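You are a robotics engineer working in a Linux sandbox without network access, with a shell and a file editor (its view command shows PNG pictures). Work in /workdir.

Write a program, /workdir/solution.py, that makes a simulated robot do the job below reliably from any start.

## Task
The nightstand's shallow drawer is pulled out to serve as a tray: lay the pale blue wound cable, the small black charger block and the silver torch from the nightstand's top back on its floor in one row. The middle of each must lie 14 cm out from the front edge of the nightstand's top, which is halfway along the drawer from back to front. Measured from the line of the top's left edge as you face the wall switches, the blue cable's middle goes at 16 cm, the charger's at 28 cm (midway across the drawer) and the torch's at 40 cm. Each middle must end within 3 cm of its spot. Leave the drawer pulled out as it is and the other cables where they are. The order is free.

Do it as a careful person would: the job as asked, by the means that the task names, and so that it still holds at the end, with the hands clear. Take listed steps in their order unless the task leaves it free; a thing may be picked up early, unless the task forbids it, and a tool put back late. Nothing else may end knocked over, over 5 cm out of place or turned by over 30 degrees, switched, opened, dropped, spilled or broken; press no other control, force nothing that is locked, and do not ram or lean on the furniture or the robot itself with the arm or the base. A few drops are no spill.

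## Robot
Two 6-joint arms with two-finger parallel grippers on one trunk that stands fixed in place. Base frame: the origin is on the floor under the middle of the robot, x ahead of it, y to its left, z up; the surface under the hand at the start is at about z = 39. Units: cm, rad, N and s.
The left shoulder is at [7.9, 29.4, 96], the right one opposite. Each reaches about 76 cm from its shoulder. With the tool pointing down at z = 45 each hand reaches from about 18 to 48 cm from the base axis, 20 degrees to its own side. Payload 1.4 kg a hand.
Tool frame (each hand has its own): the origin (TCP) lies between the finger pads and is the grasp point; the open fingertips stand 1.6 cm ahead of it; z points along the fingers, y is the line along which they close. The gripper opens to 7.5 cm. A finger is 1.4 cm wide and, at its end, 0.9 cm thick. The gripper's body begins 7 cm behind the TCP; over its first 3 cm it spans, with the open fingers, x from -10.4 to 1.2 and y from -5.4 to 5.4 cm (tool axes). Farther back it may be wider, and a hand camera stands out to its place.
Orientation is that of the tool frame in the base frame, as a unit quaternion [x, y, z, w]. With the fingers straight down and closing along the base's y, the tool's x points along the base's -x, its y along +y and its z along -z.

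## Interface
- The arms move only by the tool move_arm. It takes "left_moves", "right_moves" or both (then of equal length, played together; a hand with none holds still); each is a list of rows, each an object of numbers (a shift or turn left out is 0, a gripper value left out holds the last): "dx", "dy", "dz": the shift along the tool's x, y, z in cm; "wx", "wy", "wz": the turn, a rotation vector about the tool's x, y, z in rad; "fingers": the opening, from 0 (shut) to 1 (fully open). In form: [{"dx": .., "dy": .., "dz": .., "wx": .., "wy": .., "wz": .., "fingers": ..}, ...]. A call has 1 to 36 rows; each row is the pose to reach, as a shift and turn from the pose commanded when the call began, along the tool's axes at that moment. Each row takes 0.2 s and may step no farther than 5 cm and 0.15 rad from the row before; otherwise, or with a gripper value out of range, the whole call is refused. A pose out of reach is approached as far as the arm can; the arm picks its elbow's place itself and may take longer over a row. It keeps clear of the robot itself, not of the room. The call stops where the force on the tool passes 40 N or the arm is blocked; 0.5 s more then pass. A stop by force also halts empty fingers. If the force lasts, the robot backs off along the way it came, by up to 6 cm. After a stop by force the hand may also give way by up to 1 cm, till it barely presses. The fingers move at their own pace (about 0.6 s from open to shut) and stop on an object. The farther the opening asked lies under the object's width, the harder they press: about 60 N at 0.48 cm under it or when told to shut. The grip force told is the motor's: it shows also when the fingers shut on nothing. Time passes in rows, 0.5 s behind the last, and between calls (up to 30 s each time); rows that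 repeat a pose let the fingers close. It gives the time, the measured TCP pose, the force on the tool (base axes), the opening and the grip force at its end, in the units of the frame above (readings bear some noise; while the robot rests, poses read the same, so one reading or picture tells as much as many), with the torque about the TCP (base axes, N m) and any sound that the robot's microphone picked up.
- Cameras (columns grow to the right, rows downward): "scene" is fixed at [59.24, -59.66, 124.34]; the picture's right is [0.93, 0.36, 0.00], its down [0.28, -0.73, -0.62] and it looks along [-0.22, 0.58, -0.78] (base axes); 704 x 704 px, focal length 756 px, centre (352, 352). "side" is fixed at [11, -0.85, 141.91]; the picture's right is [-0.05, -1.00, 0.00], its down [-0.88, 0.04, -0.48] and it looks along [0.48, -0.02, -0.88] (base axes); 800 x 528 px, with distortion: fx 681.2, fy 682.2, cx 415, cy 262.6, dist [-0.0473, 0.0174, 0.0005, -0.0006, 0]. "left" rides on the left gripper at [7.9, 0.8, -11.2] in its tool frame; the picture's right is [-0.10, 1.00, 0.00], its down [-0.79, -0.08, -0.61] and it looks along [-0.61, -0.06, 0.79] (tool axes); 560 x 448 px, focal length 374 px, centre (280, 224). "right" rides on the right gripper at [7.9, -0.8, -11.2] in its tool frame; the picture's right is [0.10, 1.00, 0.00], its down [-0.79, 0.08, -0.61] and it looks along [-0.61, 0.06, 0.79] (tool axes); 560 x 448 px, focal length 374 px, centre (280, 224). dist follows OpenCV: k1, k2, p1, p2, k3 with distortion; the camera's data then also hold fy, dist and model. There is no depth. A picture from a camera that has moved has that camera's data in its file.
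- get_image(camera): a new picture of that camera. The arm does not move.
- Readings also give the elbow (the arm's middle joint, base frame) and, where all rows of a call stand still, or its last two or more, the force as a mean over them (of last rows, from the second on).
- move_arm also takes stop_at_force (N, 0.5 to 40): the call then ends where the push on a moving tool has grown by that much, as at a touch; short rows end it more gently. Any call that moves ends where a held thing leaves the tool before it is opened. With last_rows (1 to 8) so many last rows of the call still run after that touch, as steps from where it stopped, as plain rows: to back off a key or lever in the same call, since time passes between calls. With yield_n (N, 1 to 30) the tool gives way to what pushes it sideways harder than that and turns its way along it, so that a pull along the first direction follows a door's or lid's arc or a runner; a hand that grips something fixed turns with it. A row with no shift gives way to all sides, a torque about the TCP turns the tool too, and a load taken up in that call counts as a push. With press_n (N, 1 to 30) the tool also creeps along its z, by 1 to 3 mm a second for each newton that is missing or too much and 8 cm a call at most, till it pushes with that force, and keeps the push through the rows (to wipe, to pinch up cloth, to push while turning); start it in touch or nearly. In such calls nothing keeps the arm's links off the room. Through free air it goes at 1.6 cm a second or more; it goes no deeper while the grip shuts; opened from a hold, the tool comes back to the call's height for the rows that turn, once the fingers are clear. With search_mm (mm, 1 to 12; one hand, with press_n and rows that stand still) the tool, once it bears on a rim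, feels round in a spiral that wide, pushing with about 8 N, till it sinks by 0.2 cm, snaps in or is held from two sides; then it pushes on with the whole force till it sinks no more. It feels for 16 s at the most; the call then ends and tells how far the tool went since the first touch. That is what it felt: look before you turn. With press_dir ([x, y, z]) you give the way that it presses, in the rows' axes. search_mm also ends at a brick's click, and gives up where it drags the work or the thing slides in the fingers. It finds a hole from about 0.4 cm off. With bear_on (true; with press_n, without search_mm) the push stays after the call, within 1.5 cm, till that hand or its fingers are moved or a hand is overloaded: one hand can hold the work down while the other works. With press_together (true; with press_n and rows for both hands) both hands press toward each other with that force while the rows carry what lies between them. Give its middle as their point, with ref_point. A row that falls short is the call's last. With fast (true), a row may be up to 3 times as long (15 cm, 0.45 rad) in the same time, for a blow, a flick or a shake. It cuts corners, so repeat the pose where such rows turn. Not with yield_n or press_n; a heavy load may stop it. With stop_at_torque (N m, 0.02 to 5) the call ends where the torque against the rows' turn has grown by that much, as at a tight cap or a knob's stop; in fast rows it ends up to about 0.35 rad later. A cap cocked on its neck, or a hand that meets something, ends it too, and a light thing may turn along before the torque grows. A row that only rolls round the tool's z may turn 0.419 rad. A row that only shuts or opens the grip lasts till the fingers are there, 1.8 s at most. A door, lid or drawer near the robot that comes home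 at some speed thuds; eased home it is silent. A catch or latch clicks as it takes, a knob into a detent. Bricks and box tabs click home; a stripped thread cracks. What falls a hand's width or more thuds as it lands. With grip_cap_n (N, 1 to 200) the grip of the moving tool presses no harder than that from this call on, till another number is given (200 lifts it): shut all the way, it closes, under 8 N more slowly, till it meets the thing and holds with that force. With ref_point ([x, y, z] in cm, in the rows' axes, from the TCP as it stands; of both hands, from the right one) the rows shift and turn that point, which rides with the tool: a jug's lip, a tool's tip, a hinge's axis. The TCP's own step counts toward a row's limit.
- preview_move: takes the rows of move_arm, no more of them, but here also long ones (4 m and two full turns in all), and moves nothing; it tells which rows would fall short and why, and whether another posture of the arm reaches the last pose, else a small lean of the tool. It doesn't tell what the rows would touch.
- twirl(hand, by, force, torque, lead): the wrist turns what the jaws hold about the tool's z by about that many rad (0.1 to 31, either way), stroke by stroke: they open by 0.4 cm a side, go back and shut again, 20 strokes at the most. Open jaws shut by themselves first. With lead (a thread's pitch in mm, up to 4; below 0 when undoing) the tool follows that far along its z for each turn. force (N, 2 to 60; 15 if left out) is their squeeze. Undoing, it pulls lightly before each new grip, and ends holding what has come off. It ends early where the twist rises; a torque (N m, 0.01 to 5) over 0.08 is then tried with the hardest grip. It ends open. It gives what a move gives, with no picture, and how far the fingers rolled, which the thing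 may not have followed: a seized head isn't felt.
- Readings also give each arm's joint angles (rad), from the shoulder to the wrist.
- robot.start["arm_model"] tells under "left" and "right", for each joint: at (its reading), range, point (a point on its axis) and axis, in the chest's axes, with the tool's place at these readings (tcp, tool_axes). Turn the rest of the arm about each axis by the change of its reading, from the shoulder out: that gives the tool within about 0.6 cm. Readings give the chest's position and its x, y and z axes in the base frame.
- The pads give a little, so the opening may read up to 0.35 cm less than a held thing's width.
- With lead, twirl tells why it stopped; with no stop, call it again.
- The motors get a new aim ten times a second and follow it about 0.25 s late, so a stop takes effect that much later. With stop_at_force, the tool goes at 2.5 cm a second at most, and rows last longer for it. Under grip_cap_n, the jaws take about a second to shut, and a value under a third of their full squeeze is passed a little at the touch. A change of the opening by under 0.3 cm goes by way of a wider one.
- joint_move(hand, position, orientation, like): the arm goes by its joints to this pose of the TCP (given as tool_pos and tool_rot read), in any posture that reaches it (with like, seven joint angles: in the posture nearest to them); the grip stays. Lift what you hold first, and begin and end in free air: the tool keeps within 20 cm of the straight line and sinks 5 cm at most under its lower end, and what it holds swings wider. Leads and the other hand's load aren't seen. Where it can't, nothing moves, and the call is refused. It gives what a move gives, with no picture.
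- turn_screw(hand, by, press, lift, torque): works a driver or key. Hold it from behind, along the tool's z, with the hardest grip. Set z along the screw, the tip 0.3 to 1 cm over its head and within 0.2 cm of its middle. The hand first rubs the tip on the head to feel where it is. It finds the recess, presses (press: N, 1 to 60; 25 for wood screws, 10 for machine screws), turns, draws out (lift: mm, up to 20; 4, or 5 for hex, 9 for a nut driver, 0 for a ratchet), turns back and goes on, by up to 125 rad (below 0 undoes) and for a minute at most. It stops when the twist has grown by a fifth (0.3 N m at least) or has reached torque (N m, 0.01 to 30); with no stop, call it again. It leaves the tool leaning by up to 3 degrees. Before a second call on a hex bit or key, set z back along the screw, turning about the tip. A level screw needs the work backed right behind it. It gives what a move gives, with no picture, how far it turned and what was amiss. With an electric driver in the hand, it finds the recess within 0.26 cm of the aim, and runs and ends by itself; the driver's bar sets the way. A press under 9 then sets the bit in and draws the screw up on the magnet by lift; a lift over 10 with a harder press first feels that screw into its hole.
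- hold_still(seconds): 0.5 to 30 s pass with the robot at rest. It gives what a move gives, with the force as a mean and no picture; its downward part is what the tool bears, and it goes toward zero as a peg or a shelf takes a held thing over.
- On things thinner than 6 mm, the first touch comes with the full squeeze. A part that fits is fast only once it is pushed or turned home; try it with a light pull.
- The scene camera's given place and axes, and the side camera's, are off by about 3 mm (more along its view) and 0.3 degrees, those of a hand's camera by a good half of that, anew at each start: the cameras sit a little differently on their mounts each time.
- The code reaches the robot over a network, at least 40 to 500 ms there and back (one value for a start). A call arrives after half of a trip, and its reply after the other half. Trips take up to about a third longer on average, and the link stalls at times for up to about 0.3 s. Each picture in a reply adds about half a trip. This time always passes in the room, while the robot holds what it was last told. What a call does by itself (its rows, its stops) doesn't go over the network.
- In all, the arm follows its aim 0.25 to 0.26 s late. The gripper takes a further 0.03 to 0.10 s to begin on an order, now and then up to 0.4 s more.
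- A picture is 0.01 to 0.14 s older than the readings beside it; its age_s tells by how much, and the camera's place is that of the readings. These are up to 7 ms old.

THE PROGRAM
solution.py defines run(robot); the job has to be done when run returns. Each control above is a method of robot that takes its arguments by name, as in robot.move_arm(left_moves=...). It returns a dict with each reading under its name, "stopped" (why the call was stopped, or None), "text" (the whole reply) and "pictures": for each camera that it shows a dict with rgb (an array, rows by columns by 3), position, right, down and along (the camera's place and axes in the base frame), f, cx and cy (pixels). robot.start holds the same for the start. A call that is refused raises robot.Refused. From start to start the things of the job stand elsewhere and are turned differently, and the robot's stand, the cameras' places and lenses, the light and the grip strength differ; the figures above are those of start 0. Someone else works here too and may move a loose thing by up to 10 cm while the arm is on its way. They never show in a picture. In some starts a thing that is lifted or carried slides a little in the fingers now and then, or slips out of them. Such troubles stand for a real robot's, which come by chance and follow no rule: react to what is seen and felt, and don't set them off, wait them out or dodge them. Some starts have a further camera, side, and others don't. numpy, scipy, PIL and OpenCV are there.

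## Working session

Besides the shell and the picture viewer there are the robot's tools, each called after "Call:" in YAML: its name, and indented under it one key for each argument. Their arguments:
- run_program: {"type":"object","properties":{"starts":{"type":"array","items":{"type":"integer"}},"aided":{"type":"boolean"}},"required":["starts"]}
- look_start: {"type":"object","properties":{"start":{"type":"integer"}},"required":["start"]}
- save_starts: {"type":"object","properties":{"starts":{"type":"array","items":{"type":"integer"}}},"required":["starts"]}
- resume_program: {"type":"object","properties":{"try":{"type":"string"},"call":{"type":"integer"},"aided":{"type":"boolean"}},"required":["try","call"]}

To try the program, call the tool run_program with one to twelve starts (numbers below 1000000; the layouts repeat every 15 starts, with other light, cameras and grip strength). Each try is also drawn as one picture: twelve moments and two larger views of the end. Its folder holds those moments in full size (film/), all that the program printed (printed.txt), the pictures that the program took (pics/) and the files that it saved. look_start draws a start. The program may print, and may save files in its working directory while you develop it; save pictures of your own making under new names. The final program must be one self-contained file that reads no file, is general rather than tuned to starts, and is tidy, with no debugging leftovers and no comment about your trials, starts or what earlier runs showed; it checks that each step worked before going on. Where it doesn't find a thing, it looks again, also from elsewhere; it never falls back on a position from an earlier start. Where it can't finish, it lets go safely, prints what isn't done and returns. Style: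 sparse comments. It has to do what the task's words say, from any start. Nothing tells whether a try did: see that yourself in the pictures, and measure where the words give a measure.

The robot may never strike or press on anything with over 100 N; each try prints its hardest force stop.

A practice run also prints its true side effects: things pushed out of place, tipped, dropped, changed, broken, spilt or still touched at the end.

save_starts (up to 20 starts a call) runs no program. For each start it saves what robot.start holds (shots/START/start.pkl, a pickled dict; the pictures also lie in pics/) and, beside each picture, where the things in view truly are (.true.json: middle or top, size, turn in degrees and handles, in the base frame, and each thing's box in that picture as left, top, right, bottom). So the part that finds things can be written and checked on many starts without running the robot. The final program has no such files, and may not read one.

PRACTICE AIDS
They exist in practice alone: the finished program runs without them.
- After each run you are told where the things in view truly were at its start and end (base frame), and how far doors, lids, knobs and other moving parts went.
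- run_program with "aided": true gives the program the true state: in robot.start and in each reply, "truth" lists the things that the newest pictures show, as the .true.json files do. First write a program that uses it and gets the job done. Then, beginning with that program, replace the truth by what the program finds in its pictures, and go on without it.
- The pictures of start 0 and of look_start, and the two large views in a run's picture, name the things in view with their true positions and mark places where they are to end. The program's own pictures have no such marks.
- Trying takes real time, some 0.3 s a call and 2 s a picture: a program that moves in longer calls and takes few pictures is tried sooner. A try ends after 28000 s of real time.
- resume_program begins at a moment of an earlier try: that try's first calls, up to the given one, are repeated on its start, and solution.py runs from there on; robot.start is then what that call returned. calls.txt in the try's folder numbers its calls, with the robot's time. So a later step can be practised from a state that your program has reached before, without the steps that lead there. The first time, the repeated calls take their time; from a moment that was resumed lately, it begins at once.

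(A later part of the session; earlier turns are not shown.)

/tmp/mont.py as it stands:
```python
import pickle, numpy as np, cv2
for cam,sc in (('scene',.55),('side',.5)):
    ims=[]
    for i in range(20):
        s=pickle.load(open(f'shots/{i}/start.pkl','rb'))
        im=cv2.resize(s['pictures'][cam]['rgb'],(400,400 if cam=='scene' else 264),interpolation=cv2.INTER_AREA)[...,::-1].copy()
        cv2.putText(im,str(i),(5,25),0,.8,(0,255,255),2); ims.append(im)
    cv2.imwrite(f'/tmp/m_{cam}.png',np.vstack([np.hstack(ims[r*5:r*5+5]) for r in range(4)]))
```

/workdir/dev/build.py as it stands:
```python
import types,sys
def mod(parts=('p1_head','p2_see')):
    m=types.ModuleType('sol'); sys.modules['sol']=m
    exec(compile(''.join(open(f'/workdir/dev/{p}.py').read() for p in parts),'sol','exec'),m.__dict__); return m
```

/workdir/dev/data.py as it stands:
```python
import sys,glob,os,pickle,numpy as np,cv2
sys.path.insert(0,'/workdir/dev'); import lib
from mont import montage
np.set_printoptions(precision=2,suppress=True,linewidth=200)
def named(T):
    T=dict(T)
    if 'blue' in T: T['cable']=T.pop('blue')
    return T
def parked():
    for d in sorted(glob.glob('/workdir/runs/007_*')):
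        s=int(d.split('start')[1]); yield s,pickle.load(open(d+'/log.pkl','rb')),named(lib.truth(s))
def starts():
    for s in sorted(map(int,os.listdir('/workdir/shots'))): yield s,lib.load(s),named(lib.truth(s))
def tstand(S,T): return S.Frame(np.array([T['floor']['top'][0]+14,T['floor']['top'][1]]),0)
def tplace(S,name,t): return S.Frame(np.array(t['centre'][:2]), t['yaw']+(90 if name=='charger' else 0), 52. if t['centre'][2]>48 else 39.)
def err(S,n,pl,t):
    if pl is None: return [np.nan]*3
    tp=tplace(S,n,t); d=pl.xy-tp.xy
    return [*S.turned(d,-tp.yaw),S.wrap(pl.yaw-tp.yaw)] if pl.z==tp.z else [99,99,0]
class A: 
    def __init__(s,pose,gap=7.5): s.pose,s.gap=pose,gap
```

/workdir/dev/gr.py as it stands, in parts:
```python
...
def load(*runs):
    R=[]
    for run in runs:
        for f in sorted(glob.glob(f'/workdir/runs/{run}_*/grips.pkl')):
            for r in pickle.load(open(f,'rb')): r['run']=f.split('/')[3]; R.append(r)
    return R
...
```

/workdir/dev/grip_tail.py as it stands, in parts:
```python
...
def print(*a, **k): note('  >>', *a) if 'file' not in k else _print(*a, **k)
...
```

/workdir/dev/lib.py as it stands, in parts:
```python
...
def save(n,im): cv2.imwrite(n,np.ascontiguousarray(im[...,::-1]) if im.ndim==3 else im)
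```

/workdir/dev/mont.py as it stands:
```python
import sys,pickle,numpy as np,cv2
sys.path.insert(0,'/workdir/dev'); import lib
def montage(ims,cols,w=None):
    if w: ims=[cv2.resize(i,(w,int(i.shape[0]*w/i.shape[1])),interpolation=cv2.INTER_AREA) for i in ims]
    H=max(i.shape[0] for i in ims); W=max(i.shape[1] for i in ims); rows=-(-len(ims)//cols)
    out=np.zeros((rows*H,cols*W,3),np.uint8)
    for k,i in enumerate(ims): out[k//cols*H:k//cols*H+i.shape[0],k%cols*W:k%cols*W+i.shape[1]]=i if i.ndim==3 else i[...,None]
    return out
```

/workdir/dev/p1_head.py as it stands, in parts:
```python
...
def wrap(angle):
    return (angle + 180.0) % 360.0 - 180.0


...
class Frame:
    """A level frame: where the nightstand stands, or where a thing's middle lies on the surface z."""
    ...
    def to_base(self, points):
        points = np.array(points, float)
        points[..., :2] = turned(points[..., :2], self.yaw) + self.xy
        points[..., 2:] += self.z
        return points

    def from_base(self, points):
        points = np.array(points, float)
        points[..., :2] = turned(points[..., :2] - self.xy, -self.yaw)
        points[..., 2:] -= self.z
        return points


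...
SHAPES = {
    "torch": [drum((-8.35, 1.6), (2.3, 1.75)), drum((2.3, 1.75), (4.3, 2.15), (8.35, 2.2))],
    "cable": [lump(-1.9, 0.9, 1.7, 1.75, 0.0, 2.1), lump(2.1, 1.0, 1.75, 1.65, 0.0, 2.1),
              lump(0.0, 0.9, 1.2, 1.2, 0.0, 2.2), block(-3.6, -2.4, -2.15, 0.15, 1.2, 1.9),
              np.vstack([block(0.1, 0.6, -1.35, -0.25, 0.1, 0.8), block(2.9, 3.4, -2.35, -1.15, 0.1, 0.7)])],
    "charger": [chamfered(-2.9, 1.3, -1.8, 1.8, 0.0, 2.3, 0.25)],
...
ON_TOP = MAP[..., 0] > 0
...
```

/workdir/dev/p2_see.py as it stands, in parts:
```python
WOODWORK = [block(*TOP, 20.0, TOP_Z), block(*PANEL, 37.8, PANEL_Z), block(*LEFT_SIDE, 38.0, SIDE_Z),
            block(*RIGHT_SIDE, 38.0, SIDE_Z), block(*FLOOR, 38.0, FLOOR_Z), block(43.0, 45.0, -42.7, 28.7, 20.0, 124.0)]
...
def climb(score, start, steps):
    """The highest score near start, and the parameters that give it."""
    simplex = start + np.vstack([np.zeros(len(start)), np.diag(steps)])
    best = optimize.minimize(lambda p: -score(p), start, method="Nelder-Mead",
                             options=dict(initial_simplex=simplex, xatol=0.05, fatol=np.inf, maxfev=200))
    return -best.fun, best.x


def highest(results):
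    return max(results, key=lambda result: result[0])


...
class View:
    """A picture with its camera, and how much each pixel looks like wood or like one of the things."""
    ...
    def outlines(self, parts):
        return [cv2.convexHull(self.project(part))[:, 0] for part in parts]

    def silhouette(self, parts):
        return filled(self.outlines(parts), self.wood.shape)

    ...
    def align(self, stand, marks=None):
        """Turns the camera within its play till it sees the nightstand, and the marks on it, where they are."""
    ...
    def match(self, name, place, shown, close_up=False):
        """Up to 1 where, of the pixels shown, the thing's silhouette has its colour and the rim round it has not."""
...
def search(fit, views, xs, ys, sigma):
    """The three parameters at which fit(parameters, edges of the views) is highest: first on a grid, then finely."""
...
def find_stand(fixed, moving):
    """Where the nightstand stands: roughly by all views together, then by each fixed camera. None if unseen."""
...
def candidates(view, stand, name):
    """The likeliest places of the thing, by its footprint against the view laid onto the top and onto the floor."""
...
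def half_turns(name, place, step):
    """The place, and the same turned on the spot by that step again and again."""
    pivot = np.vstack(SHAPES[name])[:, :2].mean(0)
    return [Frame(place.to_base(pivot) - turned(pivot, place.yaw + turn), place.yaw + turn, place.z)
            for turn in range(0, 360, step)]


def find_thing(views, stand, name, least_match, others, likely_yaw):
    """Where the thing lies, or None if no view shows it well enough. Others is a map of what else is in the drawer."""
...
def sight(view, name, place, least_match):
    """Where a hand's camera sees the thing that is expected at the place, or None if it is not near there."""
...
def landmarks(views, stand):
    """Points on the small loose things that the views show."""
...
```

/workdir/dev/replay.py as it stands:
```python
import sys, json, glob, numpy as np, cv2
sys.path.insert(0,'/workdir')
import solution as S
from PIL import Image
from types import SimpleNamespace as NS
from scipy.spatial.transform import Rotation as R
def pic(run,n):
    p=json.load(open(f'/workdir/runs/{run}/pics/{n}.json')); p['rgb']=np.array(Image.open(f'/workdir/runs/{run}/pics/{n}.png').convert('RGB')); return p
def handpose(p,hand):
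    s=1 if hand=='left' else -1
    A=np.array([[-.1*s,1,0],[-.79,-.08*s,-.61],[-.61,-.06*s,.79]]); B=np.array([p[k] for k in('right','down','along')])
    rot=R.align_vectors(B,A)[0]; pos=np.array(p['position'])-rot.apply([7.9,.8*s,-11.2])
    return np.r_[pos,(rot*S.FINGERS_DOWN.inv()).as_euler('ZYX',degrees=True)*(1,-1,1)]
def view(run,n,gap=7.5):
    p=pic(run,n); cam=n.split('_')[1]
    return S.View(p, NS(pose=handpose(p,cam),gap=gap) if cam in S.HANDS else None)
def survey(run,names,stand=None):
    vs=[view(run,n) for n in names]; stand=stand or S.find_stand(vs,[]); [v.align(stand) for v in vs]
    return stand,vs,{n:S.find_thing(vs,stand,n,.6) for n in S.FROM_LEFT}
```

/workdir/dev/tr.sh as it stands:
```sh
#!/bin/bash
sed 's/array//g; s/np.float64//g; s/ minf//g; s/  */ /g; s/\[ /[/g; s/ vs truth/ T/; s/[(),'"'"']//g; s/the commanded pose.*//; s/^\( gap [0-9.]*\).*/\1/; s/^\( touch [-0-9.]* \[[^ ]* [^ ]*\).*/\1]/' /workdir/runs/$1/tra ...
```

```bash
cd /workdir/dev; cat t_surv.py; echo ----; cat t_false.py; echo ----; cat t_flip3.py; grep -h -m1 '^#5 surveyT' ../runs/*/trace.txt | wc -l; grep -l '^#5 surveyT' ../runs/*/trace.txt | tr '\n' ' '
```

```text
from data import *
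import build
from multiprocessing import Pool
MODS={'old':build.mod(('old/v3/p1_head','old/v3/p2_see')),'new':build.mod()}
def surveys(L):
    k=0
    while k<len(L):
        if L[k]['cam']=='scene':
            g=[L[k]]; k+=1
            while k<len(L) and L[k]['cam']!='scene' and 'name' not in L[k]: g.append(L[k]); k+=1
            yield g
        else: k+=1
def one(f):
    L=pickle.load(open(f,'rb')); out=[]; last=None
    for k,g in enumerate(surveys(L)):
        T=g[-1]['truth']; key=(len(g),str([T.get(n,{}).get('centre') for n in ('torch','cable','charger')]))
        if key==last or 'floor' not in T: continue
        last=key
        sets=[g]+([[e for e in g if e['cam']!='side']] if len(g)>4 and g[1]['cam']=='side' else [])
        for gg in sets:
          for tag,S in MODS.items():
            st=tstand(S,T)
            fx=[S.View(e['pic']).align(st) for e in gg if e['cam'] not in S.HANDS]; marks=S.landmarks(fx,st)
            V=fx+[S.View(e['pic'],A(e['poses'][e['cam']],e['gaps'][e['cam']])).align(st,marks) for e in gg if e['cam'] in S.HANDS]
            for n,l in S.LEAST_MATCH.items():
                if n in T:
                    p=S.find_thing(V,st,n,l-.1*(len(V)>2),*([np.zeros(S.ON_TOP.shape,bool),None] if tag=="new" else []))
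                    out.append((f.split('/')[-2],k,len(V),n,tag,np.array(err(S,n,p,T[n])),st.from_base(T[n]['centre'])))
    return out
if __name__=='__main__':
    fs=sorted(sum([glob.glob(f'/workdir/runs/{p}*/log.pkl') for p in sys.argv[1:]],[]))
    with Pool(2) as P: R=sum(P.map(one,fs,1),[])
    D={}
    for r in R: D.setdefault(r[:4],{})[r[4]]=r[5]; D[r[:4]]['at']=r[6]
    kind=lambda e:'none' if np.isnan(e[0]) else 'wrong' if np.hypot(*e[:2])>1.6 else 'turned' if abs(e[2])>25 else 'ok'
    from collections import Counter
    for tag in MODS:
        print(tag,sorted(Counter((k[3],kind(d[tag])) for k,d in D.items()).items()))
        print('  torch rms',np.sqrt(np.mean([d[tag]**2 for k,d in D.items() if k[3]=='torch' and kind(d[tag])=='ok'],0)))
    for k,d in D.items():
        if kind(d['new'])!='ok' and (k[2]>2 or kind(d['new'])!='none' or kind(d['old'])=='ok'): print(k,d['at'],d['old'],d['new'])
----
from t_surv import *
S=MODS['new']; np.set_printoptions(precision=2,suppress=True,linewidth=200)
def one(f):
    L=pickle.load(open(f,'rb')); out=[]; n=0
    for k,g in enumerate(surveys(L)):
        T=g[-1]['truth']
        if 'floor' not in T or (len(g)<6 and k>0) or n>2: continue
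        n+=1
        st=tstand(S,T)
        fx=[S.View(e['pic']).align(st) for e in g if e['cam'] not in S.HANDS]; marks=S.landmarks(fx,st)
        V=fx+[S.View(e['pic'],A(e['poses'][e['cam']],e['gaps'][e['cam']])).align(st,marks) for e in g if e['cam'] in S.HANDS]
        def fit(start):
            m=lambda pl:[v.match('charger',pl,v.shows[pl.z]) for v in V]
            R=[]
            for s in S.half_turns('charger',start,90):
                sc,p=S.climb(lambda p: sum(m(S.Frame(p[:2],10*p[2],s.z))),np.r_[s.xy,s.yaw/10],[.6,.6,1.]); R.append((sc,np.array(m(S.Frame(p[:2],10*p[2],s.z)))))
            return S.highest(R)[1]
        out.append(f"{f.split('/')[-2]} {k} false {fit(S.Frame(st.to_base([-5.1,-19.8]),90,39.))} true {fit(tplace(S,'charger',T['charger']))} {st.from_base(T['charger']['centre'])}")
    return out
if __name__=='__main__':
    fs=sorted(sum([glob.glob(f'/workdir/runs/{p}*/log.pkl') for p in sys.argv[1:]],[]))
    with Pool(2) as P:
        for o in P.map(one,fs,1): print(*o,sep='\n')
----
from replay import *
import os, lib, copy
from multiprocessing import Pool
np.set_printoptions(precision=2, suppress=True, linewidth=200)
def judge(tag,vs):
    st=S.find_stand(vs,[]); [v.align(st) for v in vs]
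    p=S.find_thing(vs,st,'torch',.6)
    if p is None: return tag,None
    out=[]
    for s in S.half_turns('torch',p,180):
        f=lambda q,vs=vs:[v.match('torch',S.Frame(q[:2],10*q[2],p.z),p.z) for v in vs]
        sc,q=S.climb(lambda q:sum(f(q)),np.r_[s.xy,s.yaw/10],[.6,.6,1.])
        un=[copy.copy(v) for v in vs]
        for v in un: v.shows={52.:v.free,39.:v.free}
        out.append((abs(S.wrap(10*q[2]))<90,np.array(f(q)),np.array(f(q,un))))
    out.sort(key=lambda o:not o[0])
    return tag,out[0][1]-out[1][1],out[0][2]-out[1][2]
def one(a):
    if isinstance(a,int):
        St=lib.load(a); return judge(a,[S.View(St['pictures'][c]) for c in ('scene','side')])
    names=sorted(n[:-4] for n in os.listdir(f'/workdir/runs/{a}/pics') if n.endswith('png'))[4:]
    return judge(a,[view(a,n) for n in names[:2]])
if __name__=='__main__':
    runs=sorted(os.path.basename(d) for d in glob.glob('/workdir/runs/04[23]_*'))+sorted(map(int,os.listdir('/workdir/shots')))
    with Pool(2) as P: res=P.map(one,runs)
    import pickle; pickle.dump(res,open('/tmp/flip3.pkl','wb'))
    for r in res:
        if r[1] is None: print(r)
        elif min(r[1].sum(),r[2].sum())<0.15: print(*r)
17
../runs/019_start30/trace.txt ../runs/019_start32/trace.txt ../runs/019_start35/trace.txt ../runs/019_start36/trace.txt ../runs/019_start57/trace.txt ../runs/019_start74/trace.txt ../runs/053_start50015/trace.txt ../runs/053_start50017/trace.txt ../runs/053_start50020/trace.txt ../runs/053_start50022/trace.txt ../runs/053_start50024/trace.txt ../runs/066_start135000/trace.txt ../runs/066_start135001/trace.txt ../runs/066_start135002/trace.txt ../runs/066_start135006/trace.txt ../runs/066_start135010/trace.txt ../runs/066_start135014/trace.txt 
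```

```bash
cd /workdir/dev; cat > t_ns.py <<'E'
from data import *
import build
S=build.mod()
def surveys(L):
    k=0
    while k<len(L):
        if L[k]['cam']=='scene':
            g=[L[k]]; k+=1
            while k<len(L) and L[k]['cam']!='scene' and 'name' not in L[k]: g.append(L[k]); k+=1
            yield g
        else: k+=1
def views(S,g): 
    return [S.View(e['pic']) for e in g if e['cam'] not in S.HANDS],[S.View(e['pic'],A(e['poses'][e['cam']],e['gaps'][e['cam']])) for e in g if e['cam'] in S.HANDS]
def aligned(S,g,st):
    fx,mv=views(S,g); fx=[v.align(st) for v in fx]; marks=S.landmarks(fx,st)
    return fx+[v.align(st,marks) for v in mv]
def draw(S,v,rgb,st,things):
    im=lib.gam(rgb).copy()
    for o in v.outlines([st.to_base(p) for p in S.WOODWORK[:5]]): cv2.polylines(im,[np.int32(o)],True,(0,255,0),1)
    for n,p,c in things:
        for o in v.outlines([p.to_base(q) for q in S.SHAPES[n]]): cv2.polylines(im,[np.int32(o)],True,c,1)
    return im
if __name__=='__main__':
    L=pickle.load(open('/workdir/runs/066_start135006/log.pkl','rb')); G=list(surveys(L))
    pickle.dump(L[:32],open('/tmp/l135006.pkl','wb'))
    fx,mv=views(S,G[0]); st=S.find_stand(fx,mv); T=G[0][-1]['truth']; print(st,tstand(S,T), G[0][0]['pic']['position'])
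    for k in (0,2):
        g=G[k]; T=g[-1]['truth']; V=aligned(S,g,st); tp=tplace(S,'torch',T['torch']); print('true',tp)
        for v in V: print('  cands',[(c.xy,round(c.yaw),c.z) for c in S.candidates(v,st,'torch')])
        p=S.find_thing(V,st,'torch',.5,np.zeros(S.ON_TOP.shape,bool),None); print(p)
        ms=lambda p:np.array([v.match('torch',p,v.shows[p.z]) for v in V])
        print(' found',ms(p))
        for s in S.half_turns('torch',tp,180):
            sc,q=S.climb(lambda q: ms(S.Frame(q[:2],10*q[2],s.z)).sum(),np.r_[s.xy,s.yaw/10],[.6,.6,1.]); f=S.Frame(q[:2],10*q[2],s.z); print(' fit',f,ms(f),[round(v.match('torch',f,v.free),2) for v in V])
        ims=[cv2.resize(draw(S,v,e['pic']['rgb'],st,[('torch',p,(255,255,0)),('torch',tp,(255,0,255))]),(560,448)) for v,e in zip(V,g)]
        ims.append(cv2.resize(np.uint8(np.dstack([V[0].looks['torch']]*3)*255),(560,448)))
        lib.save(f'/tmp/ns{k}.png',np.vstack([np.hstack(ims[:3]),np.hstack(ims[3:])]))
E
python t_ns.py
```

```text
Frame(xy=array([51.13, -4.44]), yaw=np.float64(-0.4338074266348262), z=0.0) Frame(xy=array([52., -5.]), yaw=0, z=0.0) [ 83.69 -38.61 132.52]
true Frame(xy=array([ 67.4, -30.6]), yaw=0.0, z=52.0)
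  cands [(array([ 66.68, -30.05]), 0, 52.0), (array([ 57.3 , -14.23]), 45, 52.0)]
  cands [(array([ 46.49, -22.15]), 90, 39.0), (array([ 46.49, -22.4 ]), 90, 39.0)]
  cands [(array([ 69.19, -29.32]), 0, 52.0), (array([89.17,  1.78]), 60, 52.0)]
  cands [(array([ 58.3 , -14.24]), 45, 52.0), (array([ 46.48, -23.65]), 90, 39.0)]
  cands [(array([ 59.56, -13.75]), 45, 52.0), (array([ 60.18, -30.26]), 0, 52.0)]
Frame(xy=array([ 66.92, -29.45]), yaw=np.float64(-178.09970263536871), z=52.0)
 found [0.52 0.22 0.8  0.   0.29]
 fit Frame(xy=array([ 66.69, -29.69]), yaw=np.float64(3.1118111388423175), z=52.0) [0.65 0.15 0.66 0.   0.27] [np.float32(0.65), np.float64(0.17), np.float32(0.51), np.float64(0.0), np.float64(0.24)]
 fit Frame(xy=array([ 67.21, -29.51]), yaw=np.float64(182.23566343197382), z=52.0) [0.56 0.18 0.79 0.   0.32] [np.float32(0.56), np.float64(0.24), np.float32(0.57), np.float64(0.0), np.float64(0.3)]
true Frame(xy=array([ 64.7, -31.7]), yaw=-3.0, z=52.0)
  cands [(array([ 63.93, -30.53]), 0, 52.0), (array([ 57.3 , -14.23]), 45, 52.0)]
  cands [(array([ 46.74, -22.15]), 90, 39.0), (array([ 46.73, -23.9 ]), 90, 39.0)]
  cands [(array([ 67.69, -29.56]), 0, 52.0), (array([89.18,  2.03]), 60, 52.0)]
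  cands [(array([ 58.55, -14.24]), 45, 52.0), (array([ 46.47, -25.65]), 90, 39.0)]
  cands [(array([ 58.8 , -14.49]), 45, 52.0), (array([ 60.43, -30.51]), 0, 52.0)]
Frame(xy=array([ 46.67, -25.07]), yaw=np.float64(93.09927822777229), z=39.0)
 found [0.17 0.43 0.59 0.49 0.  ]
 fit Frame(xy=array([ 64.  , -30.47]), yaw=np.float64(-4.274541323731138), z=52.0) [0.48 0.33 0.45 0.   0.31] [np.float32(0.48), np.float64(0.38), np.float32(0.52), np.float64(0.0), np.float64(0.22)]
 fit Frame(xy=array([ 66.98, -30.49]), yaw=np.float64(177.2447873389194), z=52.0) [0.32 0.16 0.6  0.   0.23] [np.float32(0.32), np.float64(0.2), np.float32(0.54), np.float64(0.0), np.float64(0.27)]
```

View /tmp/ns2.png

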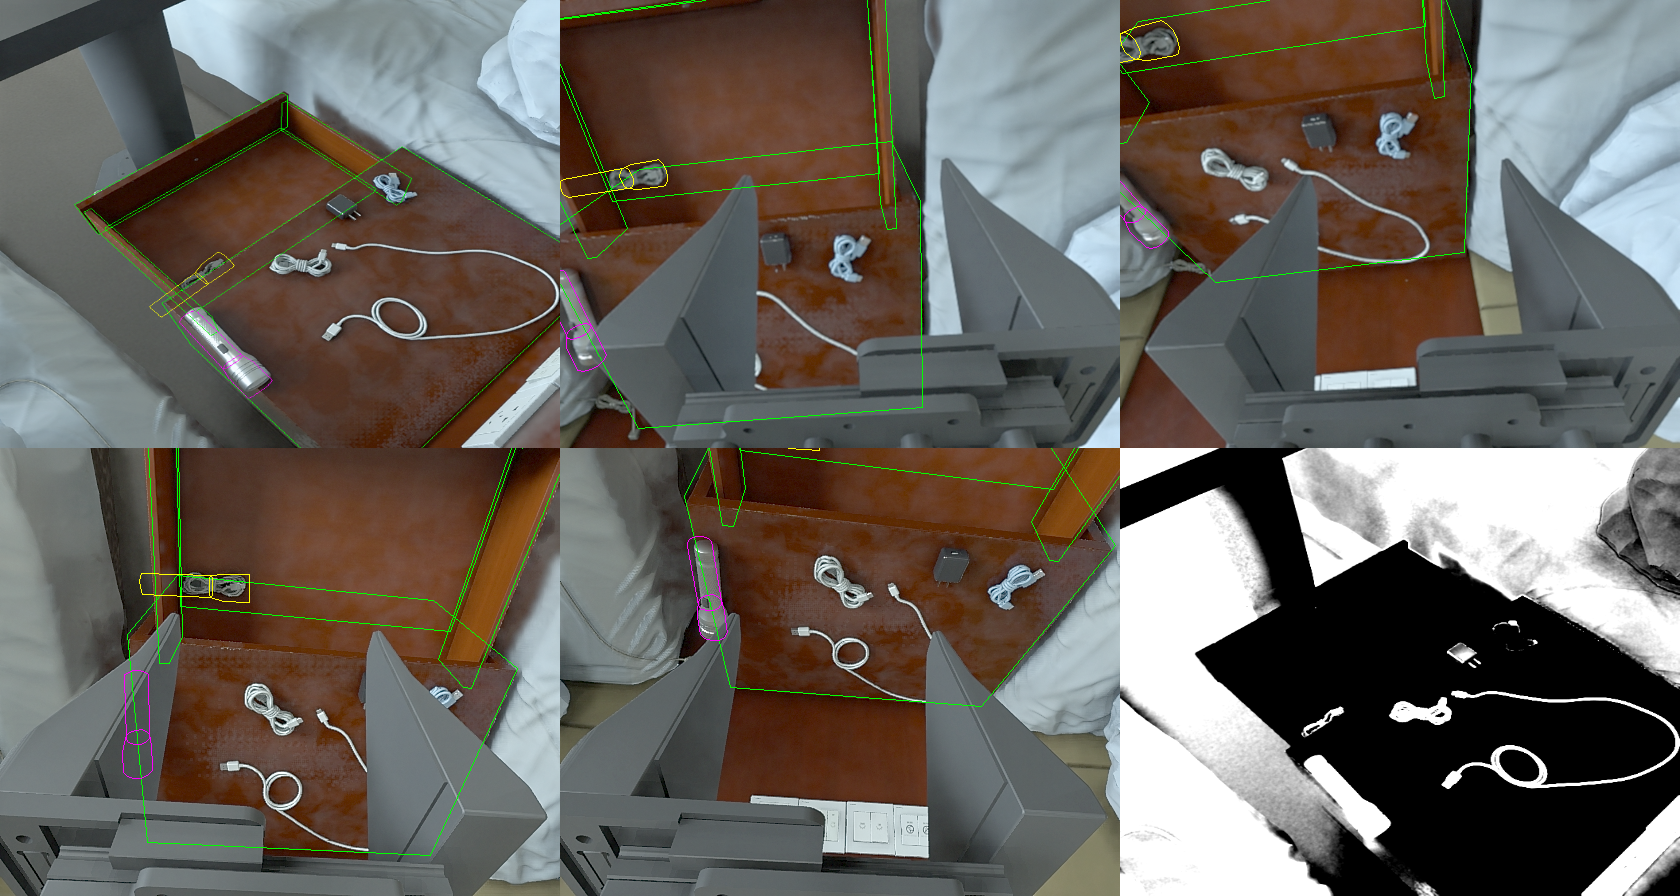

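```bash
cd /workdir/dev; ./tr.sh 066_start135010 | sed 's/cable \[57[^c]*charg[^D]*//' | cut -c1-330 | head -24; nproc; free -g | head -2; du -sh ../runs
```

```text
#5 surveyT torch [69.9 -25.1]1 e1.0/1 cable [58.1 20.7]-15 e1.3/-5 charg [57. 7.9]-2 e1.0/-2 D [38.0 0.0 39.0]
 plan torch r [66.3 -25.1 54.2 0.7 44.  7. ] 6.6 [36.6 -5.5 41.2 50.7] 17
 plan cable l [56.7 21.5 54.  -3.4 20.  0. ] 7.5 [36.8 12.6 41.  46.6] 3
 plan charger l [56.  8.  54.  -1.8 28.  0. ] 6.8 [37.6 2.1 41.  -51.8] 3 #6 sight [0.1 -1.2] 1 0.8 T [0.3 -0.2] 2; #7 sight [0.3 0.2] 0 0.6 T [0.6 0. ] 2; touch -0.99 [0.1 0.]; gap 2.85; carry 2.85 z 54; carry 2.85 z 58; carry 2.83 z 61; carry 2.83 z 44; touch -0.22 [-0. -0.1]; gap 6.58;
#12 surveyT torch [39.9 -3.7]52 m7.2 e1.1/1 D [38.7 0.0 39.0]
 plan torch r [38.5 -5.6 41.  51.9 12.  0. ] 6.6 [37.  -12.  41.  31.9] 8
 plan cable l [56.1 21.7 54.  -2.3 16.  0. ] 7.5 [36.8 12.6 41.  47.7] 2
 plan charger l [55.7 8.1 54.  0.8 28.  0. ] 6.8 [37.  2.9 41.  -59.2] 5 #13 sight None T None;
 >> The torch does not lie as the survey showed.
#18 surveyT torch [32.4 -5. ]61 m8.2 e1.2/1 D [38.7 0.0 39.0]
 plan torch r [31.3 -7.  40.9 60.6 0.  0. ] 6.6 [35.4 -10.8 40.9 20.6] 5
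 plan cable l [56.3 21.7 54.  -3.2 20.  0. ] 7.5 [36.8 12.6 41.  46.8] 3
 plan charger l [55.7 8.  54.  -0.8 28.  0. ] 6.8 [37.5 8.1 41.  -50.8] 9 #19 sight [0.4 0.1] 4 -0.3 T [1.5 0.4] 5; #20 sight [0.2 0.2] 0 -0.3 T [1.7 0.6] 4; touch 0.06 [0.1 0.2]; gap 2.93; carry 2.93 z 44; carry 2.93 z 47; touch -0.01 [-0. 0.1]; gap 6.62;
#25 surveyT torch [37.6 -9.6]19 m1.2 e1.0/0 D [38.7 0.0 39.0]
 plan cable l [56.  21.7 54.  -1.4 16.  0. ] 7.5 [36.8 12.6 41.  48.6] 2
 plan charger l [55.6 8.2 54.  -0.3 28.  0. ] 6.8 [37.5 2.1 41.  -50.3] 3 #26 sight [-0.5 -0.8] 3 -0.3 T [-0.6 0.6] -1; #27 sight [-0.1 -0.3] 0 -0.2 T [-0.6 0.3] -1; touch -0.58 [0.1 -0.]; gap 3.07; carry 3.07 z 56; carry 3.04 z 60; carry 3.04 z 60; carry 3.04 z 45; touch -0.25 [-0.2 0.2]; gap 7.47;
#32 surveyT torch [37.7 -9.7]20 m1.1 e0.9/1 cable [37.8 12.4]34 m0.9 e1.0/0 charg [56.8 8. ]-1 e1.0/-1 D [38.7 0.0 39.0]
 plan charger l [55.7 8.1 54.  -0.8 28.  0. ] 6.8 [37.5 2.1 41.  -50.8] 3 #33 sight [-0.5 -0.6] 1 -0.5 T [-0.4 0.4] 0; #34 sight [0.3 -0.1] 0 -0.5 T [-0.1 0.3] 0; touch -0.7 [0.3 -0.1]; gap 3.52; carry 3.52 z 56; carry 3.52 z 60; carry 3.52 z 60; carry 3.52 z 45; touch -0.57 [0.1 -0.1]; gap 6.75;
#39 surveyT torch [37.7 -10.7]20 m0.5 e0.2/1 cable [37.3 11.4]36 m2.1 e0.7/2 charg [38. 0.6]-41 m0.7 e0.5/11 D [38.6 0.0 39.0]
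 plan cable l [36.3 11.1 40.9 39.5 0.  0. ] 7.5 [37.2 13.4 40.9 19.5] 2 #40 sight [0.2 0.4] -4 0.2 T [-0.5 0.8] -1; #41 sight [0.2 -0.1] 1 -0.1 T [-0.3 0.6] 0; touch -0.1 [0.4 -0.1]; gap 3.1; carry 3.09 z 44; carry 3.09 z 47; touch -0.06 [-0.1 0.1]; gap 7.48;
#46 surveyT torch [37.6 -11. ]20 m0.7 e0.4/1 cable [38. 12.4]6 m0.9 e0.7/-4 charg [38.3 0.7]-49 m0.6 e0.7/3 D [38.6 0.0 39.0]
 >> Done: the torch lies 0.7 cm from its spot.
 >> Done: the cable lies 0.9 cm from its spot.
2
               total        used        free      shared  buff/cache   available
Mem:               3           0           3           0           0           3
5.8G	../runs
```

```bash
cd /workdir/dev; cat > mkbench.py <<'E'
from t_ns import *
from multiprocessing import Pool
def one(f):
    try: L=pickle.load(open(f,'rb'))
    except Exception: return []
    if not isinstance(L,list) or not L or 'cam' not in L[0] or 'gaps' not in L[0]: return []
    out=[]; last=None; st={}
    for k,g in enumerate(surveys(L)):
        T=g[-1]['truth']
        if 'floor' not in T or 'torch' not in T: continue
        key=(len(g),str([T.get(n,{}).get('centre') for n in ('torch','cable','charger')]))
        if key==last: continue
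        same_torch=last and last[0]==len(g) and last[1].split(']')[0]==key[1].split(']')[0]
        last=key
        if same_torch and len(g)<4: continue
        sets=[g]+([[e for e in g if e['cam']!='side']] if len(g)>4 and g[1]['cam']=='side' else [])
        for gg in sets:
            side=any(e['cam']=='side' for e in gg)
            if side not in st: st[side]=S.find_stand(*views(S,gg))
            s=st[side]; V=aligned(S,gg,s)
            out.append(dict(run=f.split('/')[-2],k=k,stand=(s.xy,s.yaw),truth={n:T[n] for n in T if n in('torch','cable','charger','floor','white','dark')},
              views=[dict(cam=e['cam'],pic=dict(e['pic'],rgb=None),png=cv2.imencode('.png',e['pic']['rgb'])[1],pose=e['poses'].get(e['cam']),gap=e['gaps'].get(e['cam']),position=v.position,axes=v.axes) for e,v in zip(gg,V)]))
    pickle.dump(out,open('/tmp/bench/'+f.split('/')[-2]+'.pkl','wb')); return [(o['run'],len(o['views'])) for o in out]
if __name__=='__main__':
    os.makedirs('/tmp/bench',exist_ok=True)
    fs=[f for f in sorted(glob.glob('/workdir/runs/*/log.pkl')) if not f.split('/')[-2][:3] in ('057','058','059','060','061','062')]
    with Pool(2) as P: R=sum(P.map(one,fs,1),[])
    import collections; print(collections.Counter(n for _,n in R))
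E
time OMP_NUM_THREADS=1 python mkbench.py; du -sh /tmp/bench
```

```text
Counter({2: 347, 5: 129, 6: 35, 1: 6})
686M	/tmp/bench
real	6m36.361s
user	12m41.303s
sys	0m5.302s
```

```bash
cd /workdir/dev; cat > bench.py <<'E'
from data import *
import build
from multiprocessing import Pool
FILES=sorted(glob.glob('/tmp/bench/*.pkl'))
def rebuild(S,o):
    st=S.Frame(*o['stand']); V=[]; keep=S.search; S.search=lambda *a:(0,np.zeros(3))
    for d in o['views']:
        v=S.View(dict(d['pic'],rgb=cv2.imdecode(d['png'],1)),A(d['pose'],d['gap']) if d['cam'] in S.HANDS else None)
        v.position,v.axes=d['position'],d['axes']; v.cam=d['cam']; V.append(v.align(st))
    S.search=keep; return st,V
def rel(S,o,st,n):
    "true place, moved along with the stand's error"
    tp=tplace(S,n,o['truth'][n]); ts=tstand(S,o['truth']); return S.Frame(st.to_base(ts.from_base(tp.xy)),tp.yaw+st.yaw,tp.z)
def pmap(f,files=None):
    with Pool(2) as P: return sum(P.map(f,files or FILES,1),[])
E
cat > t_solid.py <<'E'
from bench import *
S=build.mod(('old/v5/p1_head','old/v5/p2_see'))
def parts(v,name,place):
    shown=v.shows[place.z]; body=v.silhouette([place.to_base(p) for p in S.SHAPES[name]]); ins=body*shown
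    core=cv2.erode(body,np.ones((3,3),np.uint8))*v.free
    return [v.match(name,place,shown),(ins*v.looks[name]).sum()/(ins.sum()+1),(core*v.wood).sum()/(core.sum()+1),ins.sum()/max(body.sum(),1)]
def one(f):
    out=[]
    for o in pickle.load(open(f,'rb')):
        st,V=rebuild(S,o); tp=rel(S,o,st,'torch')
        def fit(s):
            sc,q=S.climb(lambda q: sum(v.match('torch',S.Frame(q[:2],10*q[2],s.z),v.shows[s.z]) for v in V),np.r_[s.xy,s.yaw/10],[.6,.6,1.]); return sc,S.Frame(q[:2],10*q[2],s.z)
        r=dict(run=o['run'],k=o['k'],cams=[v.cam for v in V],at=st.from_base(tp.xy),z=tp.z,tilt=o['truth']['torch'].get('tilt'))
        r['true']=np.array([parts(v,'torch',fit(tp)[1]) for v in V[:0]] or (lambda p:[parts(v,'torch',p) for v in V])(fit(tp)[1]))
        for n,f0 in (('white',S.Frame(st.to_base([8.4,-7.1]),41,52.)),('dark',S.Frame(st.to_base([-5.2,-19.9]),90,39.))):
            p=S.highest([fit(s) for s in S.half_turns('torch',f0,180)])[1]
            if np.linalg.norm(p.xy-tp.xy)>7 or p.z!=tp.z: r[n]=np.array([parts(v,'torch',p) for v in V])
        out.append(r)
    return out
if __name__=='__main__': pickle.dump(pmap(one),open('/tmp/solid.pkl','wb'))
E
time OMP_NUM_THREADS=1 python t_solid.py
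```

```text
real	1m31.621s
user	2m56.209s
sys	0m1.452s
```

```bash
cd /workdir/dev; python - <<'E'
import pickle,numpy as np
np.set_printoptions(precision=2,suppress=True,linewidth=200)
R=pickle.load(open('/tmp/solid.pkl','rb'))
q=[1,5,25,50,75,95,99]
for kind,sel in (('true',lambda r:r['z']==52),('true',lambda r:r['z']==39),('white',lambda r:True),('dark',lambda r:True)):
    for cams in (('scene',),('side',),('left','right')):
        X=np.array([p for r in R if kind in r and sel(r) for c,p in zip(r['cams'],r[kind]) if c in cams and (p[3]>0.4 if kind=='true' else p[0]>0.35)])
        if len(X): print(f"{kind:5} {cams[0]:5} n{len(X):4} match",np.percentile(X[:,0],q),'inside',np.percentile(X[:,1],q),'wood',np.percentile(X[:,2],q))
    print()
ev=lambda M:np.sort(M[:,0])[-2:].sum()
D=sorted((ev(r['true'])-max(ev(r[n]) for n in('white','dark') if n in r),i) for i,r in enumerate(R))
for d,i in D[:14]:
    r=R[i]; print(f"{d:.2f}",r['run'],r['k'],r['at'],r['true'][:,0],r['true'][:,1],*[(n,r[n][:,0]) for n in('white','dark') if n in r])
E
```

```text
true  scene n 138 match [0.07 0.39 0.76 0.83 0.87 0.9  0.91] inside [0.64 0.78 0.86 0.88 0.91 0.93 1.  ] wood [0.   0.01 0.02 0.05 0.07 0.12 0.14]
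true  side  n 121 match [0.73 0.77 0.85 0.88 0.89 0.92 0.93] inside [0.84 0.86 0.9  0.91 0.93 0.95 0.95] wood [0.   0.   0.01 0.01 0.02 0.05 0.08]
true  left  n  44 match [0.23 0.34 0.64 0.76 0.83 0.88 0.9 ] inside [0.67 0.71 0.85 0.89 0.92 0.95 0.97] wood [0.03 0.04 0.06 0.09 0.13 0.29 0.35]

true  scene n 375 match [0.23 0.38 0.62 0.68 0.72 0.76 0.79] inside [0.55 0.59 0.65 0.7  0.74 0.78 0.83] wood [0.1  0.13 0.18 0.24 0.29 0.35 0.4 ]
true  side  n 261 match [0.56 0.67 0.73 0.77 0.8  0.83 0.86] inside [0.56 0.68 0.74 0.78 0.82 0.85 0.88] wood [0.02 0.03 0.05 0.1  0.13 0.2  0.33]
true  left  n 395 match [0.   0.01 0.33 0.8  0.84 0.88 0.89] inside [0.13 0.64 0.83 0.87 0.91 0.94 0.99] wood [0.01 0.03 0.07 0.13 0.2  0.5  0.93]

white scene n 382 match [0.35 0.35 0.37 0.38 0.39 0.43 0.47] inside [0.38 0.4  0.42 0.43 0.45 0.49 0.53] wood [0.4  0.44 0.47 0.51 0.52 0.54 0.55]
white side  n 360 match [0.35 0.36 0.37 0.38 0.39 0.41 0.44] inside [0.39 0.4  0.41 0.43 0.44 0.46 0.49] wood [0.41 0.44 0.47 0.48 0.5  0.52 0.54]
white left  n 434 match [0.37 0.41 0.45 0.46 0.49 0.58 0.6 ] inside [0.5  0.53 0.55 0.6  0.63 0.72 0.8 ] wood [0.12 0.21 0.33 0.39 0.42 0.46 0.48]

dark  scene n  84 match [0.35 0.36 0.37 0.39 0.41 0.42 0.45] inside [0.36 0.36 0.38 0.39 0.41 0.54 0.61] wood [0.35 0.48 0.51 0.52 0.52 0.55 0.57]
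dark  side  n 358 match [0.35 0.36 0.38 0.43 0.47 0.49 0.53] inside [0.36 0.36 0.4  0.45 0.48 0.54 0.57] wood [0.26 0.29 0.36 0.38 0.4  0.47 0.5 ]
dark  left  n 394 match [0.37 0.39 0.43 0.51 0.58 0.61 0.62] inside [0.41 0.42 0.46 0.58 0.62 0.68 0.74] wood [0.22 0.26 0.35 0.39 0.51 0.54 0.56]

-0.11 066_start135006 2 [ 12.7 -26.7] [0.48 0.29 0.48 0.   0.33] [0.83 0.95 0.95 0.   0.69] ('white', array([0.38, 0.  , 0.56, 0.43, 0.42])) ('dark', array([0.17, 0.43, 0.59, 0.48, 0.  ]))
0.15 049_start61210 3 [-13.4 -11.3] [0.08 0.79] [0.45 0.81] ('white', array([0.34, 0.38])) ('dark', array([0.23, 0.42]))
0.19 050_start61202 0 [ 18.5 -24.5] [0.03 0.89] [1.   0.91] ('white', array([0.38, 0.35])) ('dark', array([0.11, 0.37]))
0.20 050_start61202 1 [ 16.  -25.5] [0.   0.93] [1.   0.94] ('white', array([0.37, 0.35])) ('dark', array([0.1 , 0.36]))
0.20 015_start21 0 [ 15.4 -25.6] [0.27 0.73] [0.53 0.95] ('white', array([0.4 , 0.37])) ('dark', array([0.42, 0.38]))
0.22 066_start135006 0 [ 15.4 -25.6] [0.65 0.16 0.67 0.   0.24] [0.87 0.96 0.99 0.   0.7 ] ('white', array([0.38, 0.  , 0.59, 0.43, 0.42])) ('dark', array([0.19, 0.43, 0.58, 0.51, 0.  ]))
0.25 047_start61204 3 [-10.5 -15.8] [0.28 0.41 0.05 0.78 0.26] [0.64 0.75 0.64 0.9  0.98] ('white', array([0.3 , 0.29, 0.45, 0.4 , 0.49]))
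0.32 047_start50023 4 [-21.3  10.6] [0.65 0.72 0.   0.66 0.  ] [0.68 0.77 0.   0.79 0.  ] ('white', array([0.35, 0.03, 0.43, 0.45, 0.42])) ('dark', array([0.39, 0.46, 0.03, 0.61, 0.  ]))
0.32 048_start61210 0 [ 17.7 -26.2] [0.15 0.91] [0.32 0.92] ('white', array([0.34, 0.38])) ('dark', array([0.33, 0.42]))
0.32 049_start61210 7 [-13.5 -11.3] [0.35 0.7 ] [0.57 0.8 ] ('white', array([0.38, 0.35])) ('dark', array([0.26, 0.41]))
0.32 066_start135010 2 [-20.6  -6.2] [0.63 0.73 0.   0.68 0.  ] [0.76 0.78 0.   0.8  0.  ] ('white', array([0.33, 0.  , 0.46, 0.54, 0.47])) ('dark', array([0.34, 0.45, 0.31, 0.51, 0.57]))
0.33 004_start3 1 [-9.7 -8.9] [0.71] [0.71] ('white', array([0.38])) ('dark', array([0.13]))
0.33 049_start61210 0 [ 17.7 -26.2] [0.16 0.91] [0.35 0.92] ('white', array([0.34, 0.38])) ('dark', array([0.33, 0.42]))
0.33 045_start82507 2 [-13.5 -11.1] [0.32 0.76] [0.61 0.82] ('white', array([0.33, 0.41])) ('dark', array([0.19, 0.47]))
```

```bash
cd /workdir/dev; cat > t_close.py <<'E'
from bench import *
S=build.mod(('old/v5/p1_head','old/v5/p2_see'))
def one(f):
    try: L=pickle.load(open(f,'rb'))
    except Exception: return []
    if not isinstance(L,list) or not L or 'cam' not in L[0] or 'gaps' not in L[0]: return []
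    out=[]
    for k,e in enumerate(L):
        if e.get('name')!='torch' or 'torch' not in e['truth']: continue
        v=S.View(e['pic'],A(e['poses'][e['cam']],e['gaps'][e['cam']])); ex=S.Frame(*e['expect']); tp=tplace(S,'torch',e['truth']['torch'])
        vals=[]
        for p in S.half_turns('torch',ex,180):
            s=S.sight(v,'torch',p,-1); body=v.silhouette([s.to_base(q) for q in S.SHAPES['torch']])*v.free
            vals.append((v.match('torch',s,v.free,True),(body*v.looks['torch']).sum()/(body.sum()+1)))
        out.append((f.split('/')[-2],k,np.linalg.norm(ex.xy-tp.xy),abs(S.wrap(ex.yaw-tp.yaw)),ex.z,np.array(vals),tstand(S,e['truth']).from_base(tp.xy),'name' in L[k-1]))
    return out
if __name__=='__main__':
    fs=[f for f in sorted(glob.glob('/workdir/runs/*/log.pkl')) if not f.split('/')[-2][:3] in ('057','058','059','060','061','062')]
    R=pmap(one,fs); pickle.dump(R,open('/tmp/close.pkl','wb'))
    q=[0,1,5,25,50,75,95]
    for z in (52,39):
        G=[r for r in R if r[2]<2.5 and r[3]<20 and r[4]==z]; X=np.array([r[5] for r in G])
        print(z,len(G),'match',np.percentile(X[:,0,0],q),'inside',np.percentile(X[:,0,1],q),'\n   lead over flipped',np.percentile(X[:,0,0]-X[:,1,0],q))
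        for r in sorted(G,key=lambda r:r[5][0,0])[:6]: print('    ',r[0],r[1],r[5].ravel(),r[6],r[7])
    for r in R:
        if not(r[2]<2.5 and r[3]<20) and r[5][:,0].max()>0.38: print('bad',r[0],r[1],'%.1f %.0f'%r[2:4],r[5].ravel(),r[6])
E
time OMP_NUM_THREADS=1 python t_close.py
```

```text
multiprocessing.pool.RemoteTraceback: 
"""
Traceback (most recent call last):
  File "/workdir/dev/t_close.py", line 10, in one
    v=S.View(e['pic'],A(e['poses'][e['cam']],e['gaps'][e['cam']])); ex=S.Frame(*e['expect']); tp=tplace(S,'torch',e['truth']['torch'])
                                                                                ~^^^^^^^^^^
KeyError: 'expect'
"""

The above exception was the direct cause of the following exception:

Traceback (most recent call last):
  File "/workdir/dev/t_close.py", line 19, in <module>
    R=pmap(one,fs); pickle.dump(R,open('/tmp/close.pkl','wb'))
  File "/workdir/dev/bench.py", line 15, in pmap
    with Pool(2) as P: return sum(P.map(f,files or FILES,1),[])
                                  ~~~~~^^^^^^^^^^^^^^^^^^^^
KeyError: 'expect'

real	0m37.251s
user	1m4.624s
sys	0m4.538s
```

```bash
cd /workdir/dev; sed -i "s/or 'torch' not in e\['truth'\]: continue/or 'torch' not in e['truth'] or 'expect' not in e or 'floor' not in e['truth']: continue/" t_close.py; time OMP_NUM_THREADS=1 python t_close.py
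```

```text
52 227 match [0.66 0.69 0.73 0.81 0.83 0.86 0.89] inside [0.86 0.88 0.9  0.92 0.93 0.94 0.96] 
   lead over flipped [0.08 0.15 0.2  0.25 0.29 0.32 0.36]
     015_start26 5 [0.66 0.95 0.52 0.87] [ 22.3 -21.7] False
     022_start3004 2 [0.69 0.96 0.54 0.82] [ 13.3 -18.3] False
     063_start61204 2 [0.69 0.96 0.54 0.82] [ 13.3 -18.3] False
     050_start61211 3 [0.7  0.94 0.52 0.82] [ 14.7 -24.4] True
     048_start61204 3 [0.7  0.92 0.55 0.82] [ 13.3 -18.3] True
     050_start61211 2 [0.7  0.95 0.48 0.77] [ 14.7 -24.4] False
39 244 match [0.44 0.6  0.71 0.77 0.79 0.82 0.85] inside [0.72 0.73 0.75 0.79 0.81 0.83 0.88] 
   lead over flipped [-0.26  0.01  0.17  0.22  0.25  0.27  0.32]
     049_start61210 6 [0.44 0.88 0.43 0.67] [-9.9 -8.3] False
     047_start61208 7 [0.46 0.89 0.72 0.92] [-19.6   3. ] True
     049_start61200 6 [0.6  0.77 0.6  0.62] [-8.1 -7.8] False
     047_start61208 6 [0.6  0.92 0.6  0.83] [-19.6   3. ] False
     047_start61208 10 [0.63 0.9  0.57 0.77] [-19.6   3. ] False
     016_start44 11 [0.68 0.8  0.47 0.69] [-13.5  -6.7] True
bad 011_start0 2 7.5 0 [0.47 0.73 0.57 0.72] [  9.  -18.8]
bad 015_start26 2 8.0 5 [0.24 0.34 0.52 0.72] [ 22.3 -21.7]
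bad 015_start27 2 5.7 0 [0.7  0.72 0.61 0.7 ] [ 21.2 -23.4]
bad 015_start27 3 4.0 1 [0.88 0.89 0.6  0.66] [ 21.2 -23.4]
bad 016_start22 2 7.4 0 [0.35 0.51 0.58 0.75] [ 21.6 -19.8]
bad 019_start30 5 7.6 1 [0.45 0.72 0.53 0.73] [  9.6 -19.2]
bad 019_start30 6 6.5 1 [0.53 0.79 0.57 0.75] [  8. -19.]
bad 022_start3000 2 7.2 1 [0.52 0.79 0.52 0.74] [ 10.2 -17.2]
bad 022_start3001 2 6.0 3 [0.77 0.84 0.55 0.74] [ 22.2 -24.3]
bad 022_start3001 3 3.3 1 [0.86 0.93 0.55 0.75] [ 22.2 -24.3]
bad 022_start3006 6 5.2 12 [0.84 0.85 0.57 0.7 ] [ -9.  -10.4]
bad 034_start0 2 7.2 2 [0.79 0.96 0.53 0.73] [ 10.1 -17.9]
bad 034_start5 6 8.5 2 [0.5  0.64 0.53 0.6 ] [-19.4 -10.2]
bad 034_start5 7 5.8 5 [0.8  0.85 0.51 0.63] [-19.4 -10.2]
bad 046_start61214 2 8.0 1 [0.35 0.46 0.56 0.73] [ 18.  -24.8]
bad 046_start82506 6 7.5 18 [0.6  0.6  0.64 0.64] [-5.1 -2.6]
bad 047_start61201 15 36.6 127 [0.19 0.3  0.66 0.91] [-24.9  -4.3]
bad 047_start61201 22 36.6 127 [0.33 0.46 0.68 0.83] [-24.9  -4.3]
bad 047_start61201 29 36.6 127 [0.23 0.36 0.72 0.92] [-24.9  -4.3]
bad 047_start61201 36 36.4 128 [0.36 0.46 0.7  0.84] [-24.9  -4.3]
bad 047_start61201 73 36.5 127 [0.15 0.22 0.65 0.92] [-24.9  -4.3]
bad 047_start61201 87 36.4 129 [0.34 0.46 0.67 0.8 ] [-24.9  -4.3]
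bad 047_start61201 94 36.5 127 [0.28 0.39 0.63 0.76] [-24.9  -4.3]
bad 047_start61201 101 36.5 128 [0.33 0.49 0.71 0.92] [-24.9  -4.3]
bad 047_start61201 108 36.6 126 [0.35 0.38 0.67 0.82] [-24.9  -4.3]
bad 047_start61204 2 6.3 7 [0.84 0.93 0.58 0.76] [  8.  -21.7]
bad 047_start61204 15 0.4 172 [0.59 0.83 0.64 0.8 ] [-10.5 -15.8]
bad 047_start61204 16 1.4 177 [0.62 0.8  0.64 0.82] [-10.5 -15.8]
bad 047_start61208 11 3.1 5 [0.5  0.94 0.59 0.93] [-19.6   3. ]
bad 048_start61204 7 2.7 3 [0.75 0.78 0.45 0.68] [-13.2  -3.9]
bad 050_start61207 2 6.9 4 [0.56 0.9  0.57 0.81] [  8.2 -19.6]
bad 051_start61200 2 6.0 0 [0.59 0.84 0.53 0.74] [ 10.6 -20.4]
bad 053_start50024 12 7.1 7 [0.64 0.76 0.41 0.56] [-20.4  -7.3]
bad 063_start61201 2 9.8 8 [0.02 0.02 0.53 0.68] [ 24.3 -17.4]
bad 063_start61204 7 2.8 4 [0.8  0.81 0.56 0.67] [-12.1  -6. ]
bad 063_start61211 3 2.6 3 [0.74 0.9  0.48 0.79] [ 14.7 -24.4]
bad 063_start61214 2 8.4 4 [0.32 0.54 0.5  0.74] [ 17.6 -18.8]
bad 065_start130049 6 7.1 6 [0.8  0.86 0.52 0.63] [-14.2 -10.8]
bad 066_start135006 5 1.2 178 [0.55 0.93 0.85 0.92] [ 15.4 -25.6]
bad 066_start135006 11 1.3 178 [0.6  0.87 0.83 0.91] [ 15.4 -25.6]
bad 066_start135006 12 0.4 174 [0.67 0.96 0.75 0.81] [ 15.4 -25.6]
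bad 066_start135006 18 22.1 137 [0.5  0.67 0.56 0.65] [ 12.7 -26.7]
bad 066_start135006 24 22.2 136 [0.49 0.6  0.56 0.64] [ 12.7 -26.7]
bad 066_start135006 25 20.6 143 [0.68 0.79 0.71 0.8 ] [ 12.7 -26.7]
bad 066_start135010 12 8.2 8 [0.63 0.81 0.42 0.59] [-20.6  -6.2]
real	0m33.569s
user	1m1.643s
sys	0m2.053s
```

```bash
cd /workdir/dev; for n in cable charger; do sed "s/'torch'/'$n'/g; s#/tmp/close.pkl#/tmp/close_$n.pkl#; s/>0.38: print/>0.6: print/" t_close.py > /tmp/t_close_$n.py; echo == $n; PYTHONPATH=. OMP_NUM_THREADS=1 python /tmp/t_close_$n.py; done; python - <<'E'
import glob,json,re
seen={}
for f in glob.glob('/workdir/shots/*/pics/000_scene.json')+glob.glob('/workdir/runs/*/pics/000_scene.json'):
    s=int(re.search(r'(?:shots/|start)(\d+)',f).group(1)); seen[s]=json.load(open(f))['position']
print(len(seen))
print([(s,s%15,[round(x) for x in p]) for s,p in sorted(seen.items(),key=lambda t:t[0]%15) if s%15 in (2,3,5,6,10,11) and p[1]>-45])
E
```

```text
== cable
== charger
165
[(17, 2, [77, 45, 129]), (2012, 2, [78, 38, 133]), (1008, 3, [32, 53, 132]), (2028, 3, [57, 71, 110]), (61203, 3, [48, 61, 125]), (90003, 3, [72, 61, 118]), (1010, 5, [67, 63, 120]), (731015, 5, [57, 84, 153]), (2031, 6, [55, 58, 118]), (2001, 6, [18, 48, 123]), (2016, 6, [38, 58, 119]), (135006, 6, [84, -39, 133]), (82506, 6, [39, 84, 142]), (90006, 6, [28, 82, 143]), (2035, 10, [56, 63, 120]), (731005, 10, [26, 67, 111]), (2005, 10, [48, 74, 104]), (1015, 10, [70, 75, 153]), (135010, 10, [71, 62, 115]), (61210, 10, [72, 63, 113]), (82510, 10, [65, 61, 119]), (50020, 10, [71, 52, 125]), (120010, 10, [42, 89, 143]), (11, 11, [50, 60, 116]), (2021, 11, [65, 58, 113]), (61211, 11, [72, 36, 129]), (82511, 11, [60, 54, 119])]Traceback (most recent call last):
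  File "/tmp/t_close_cable.py", line 1, in <module>
    from bench import *
  File "/workdir/dev/bench.py", line 1, in <module>
    from data import *
  File "/workdir/dev/data.py", line 1, in <module>
    import sys,glob,os,pickle,numpy as np,cv2
ModuleNotFoundError: No module named 'cv2'
Traceback (most recent call last):
  File "/tmp/t_close_charger.py", line 1, in <module>
    from bench import *
  File "/workdir/dev/bench.py", line 1, in <module>
    from data import *
  File "/workdir/dev/data.py", line 1, in <module>
    import sys,glob,os,pickle,numpy as np,cv2
ModuleNotFoundError: No module named 'cv2'
```

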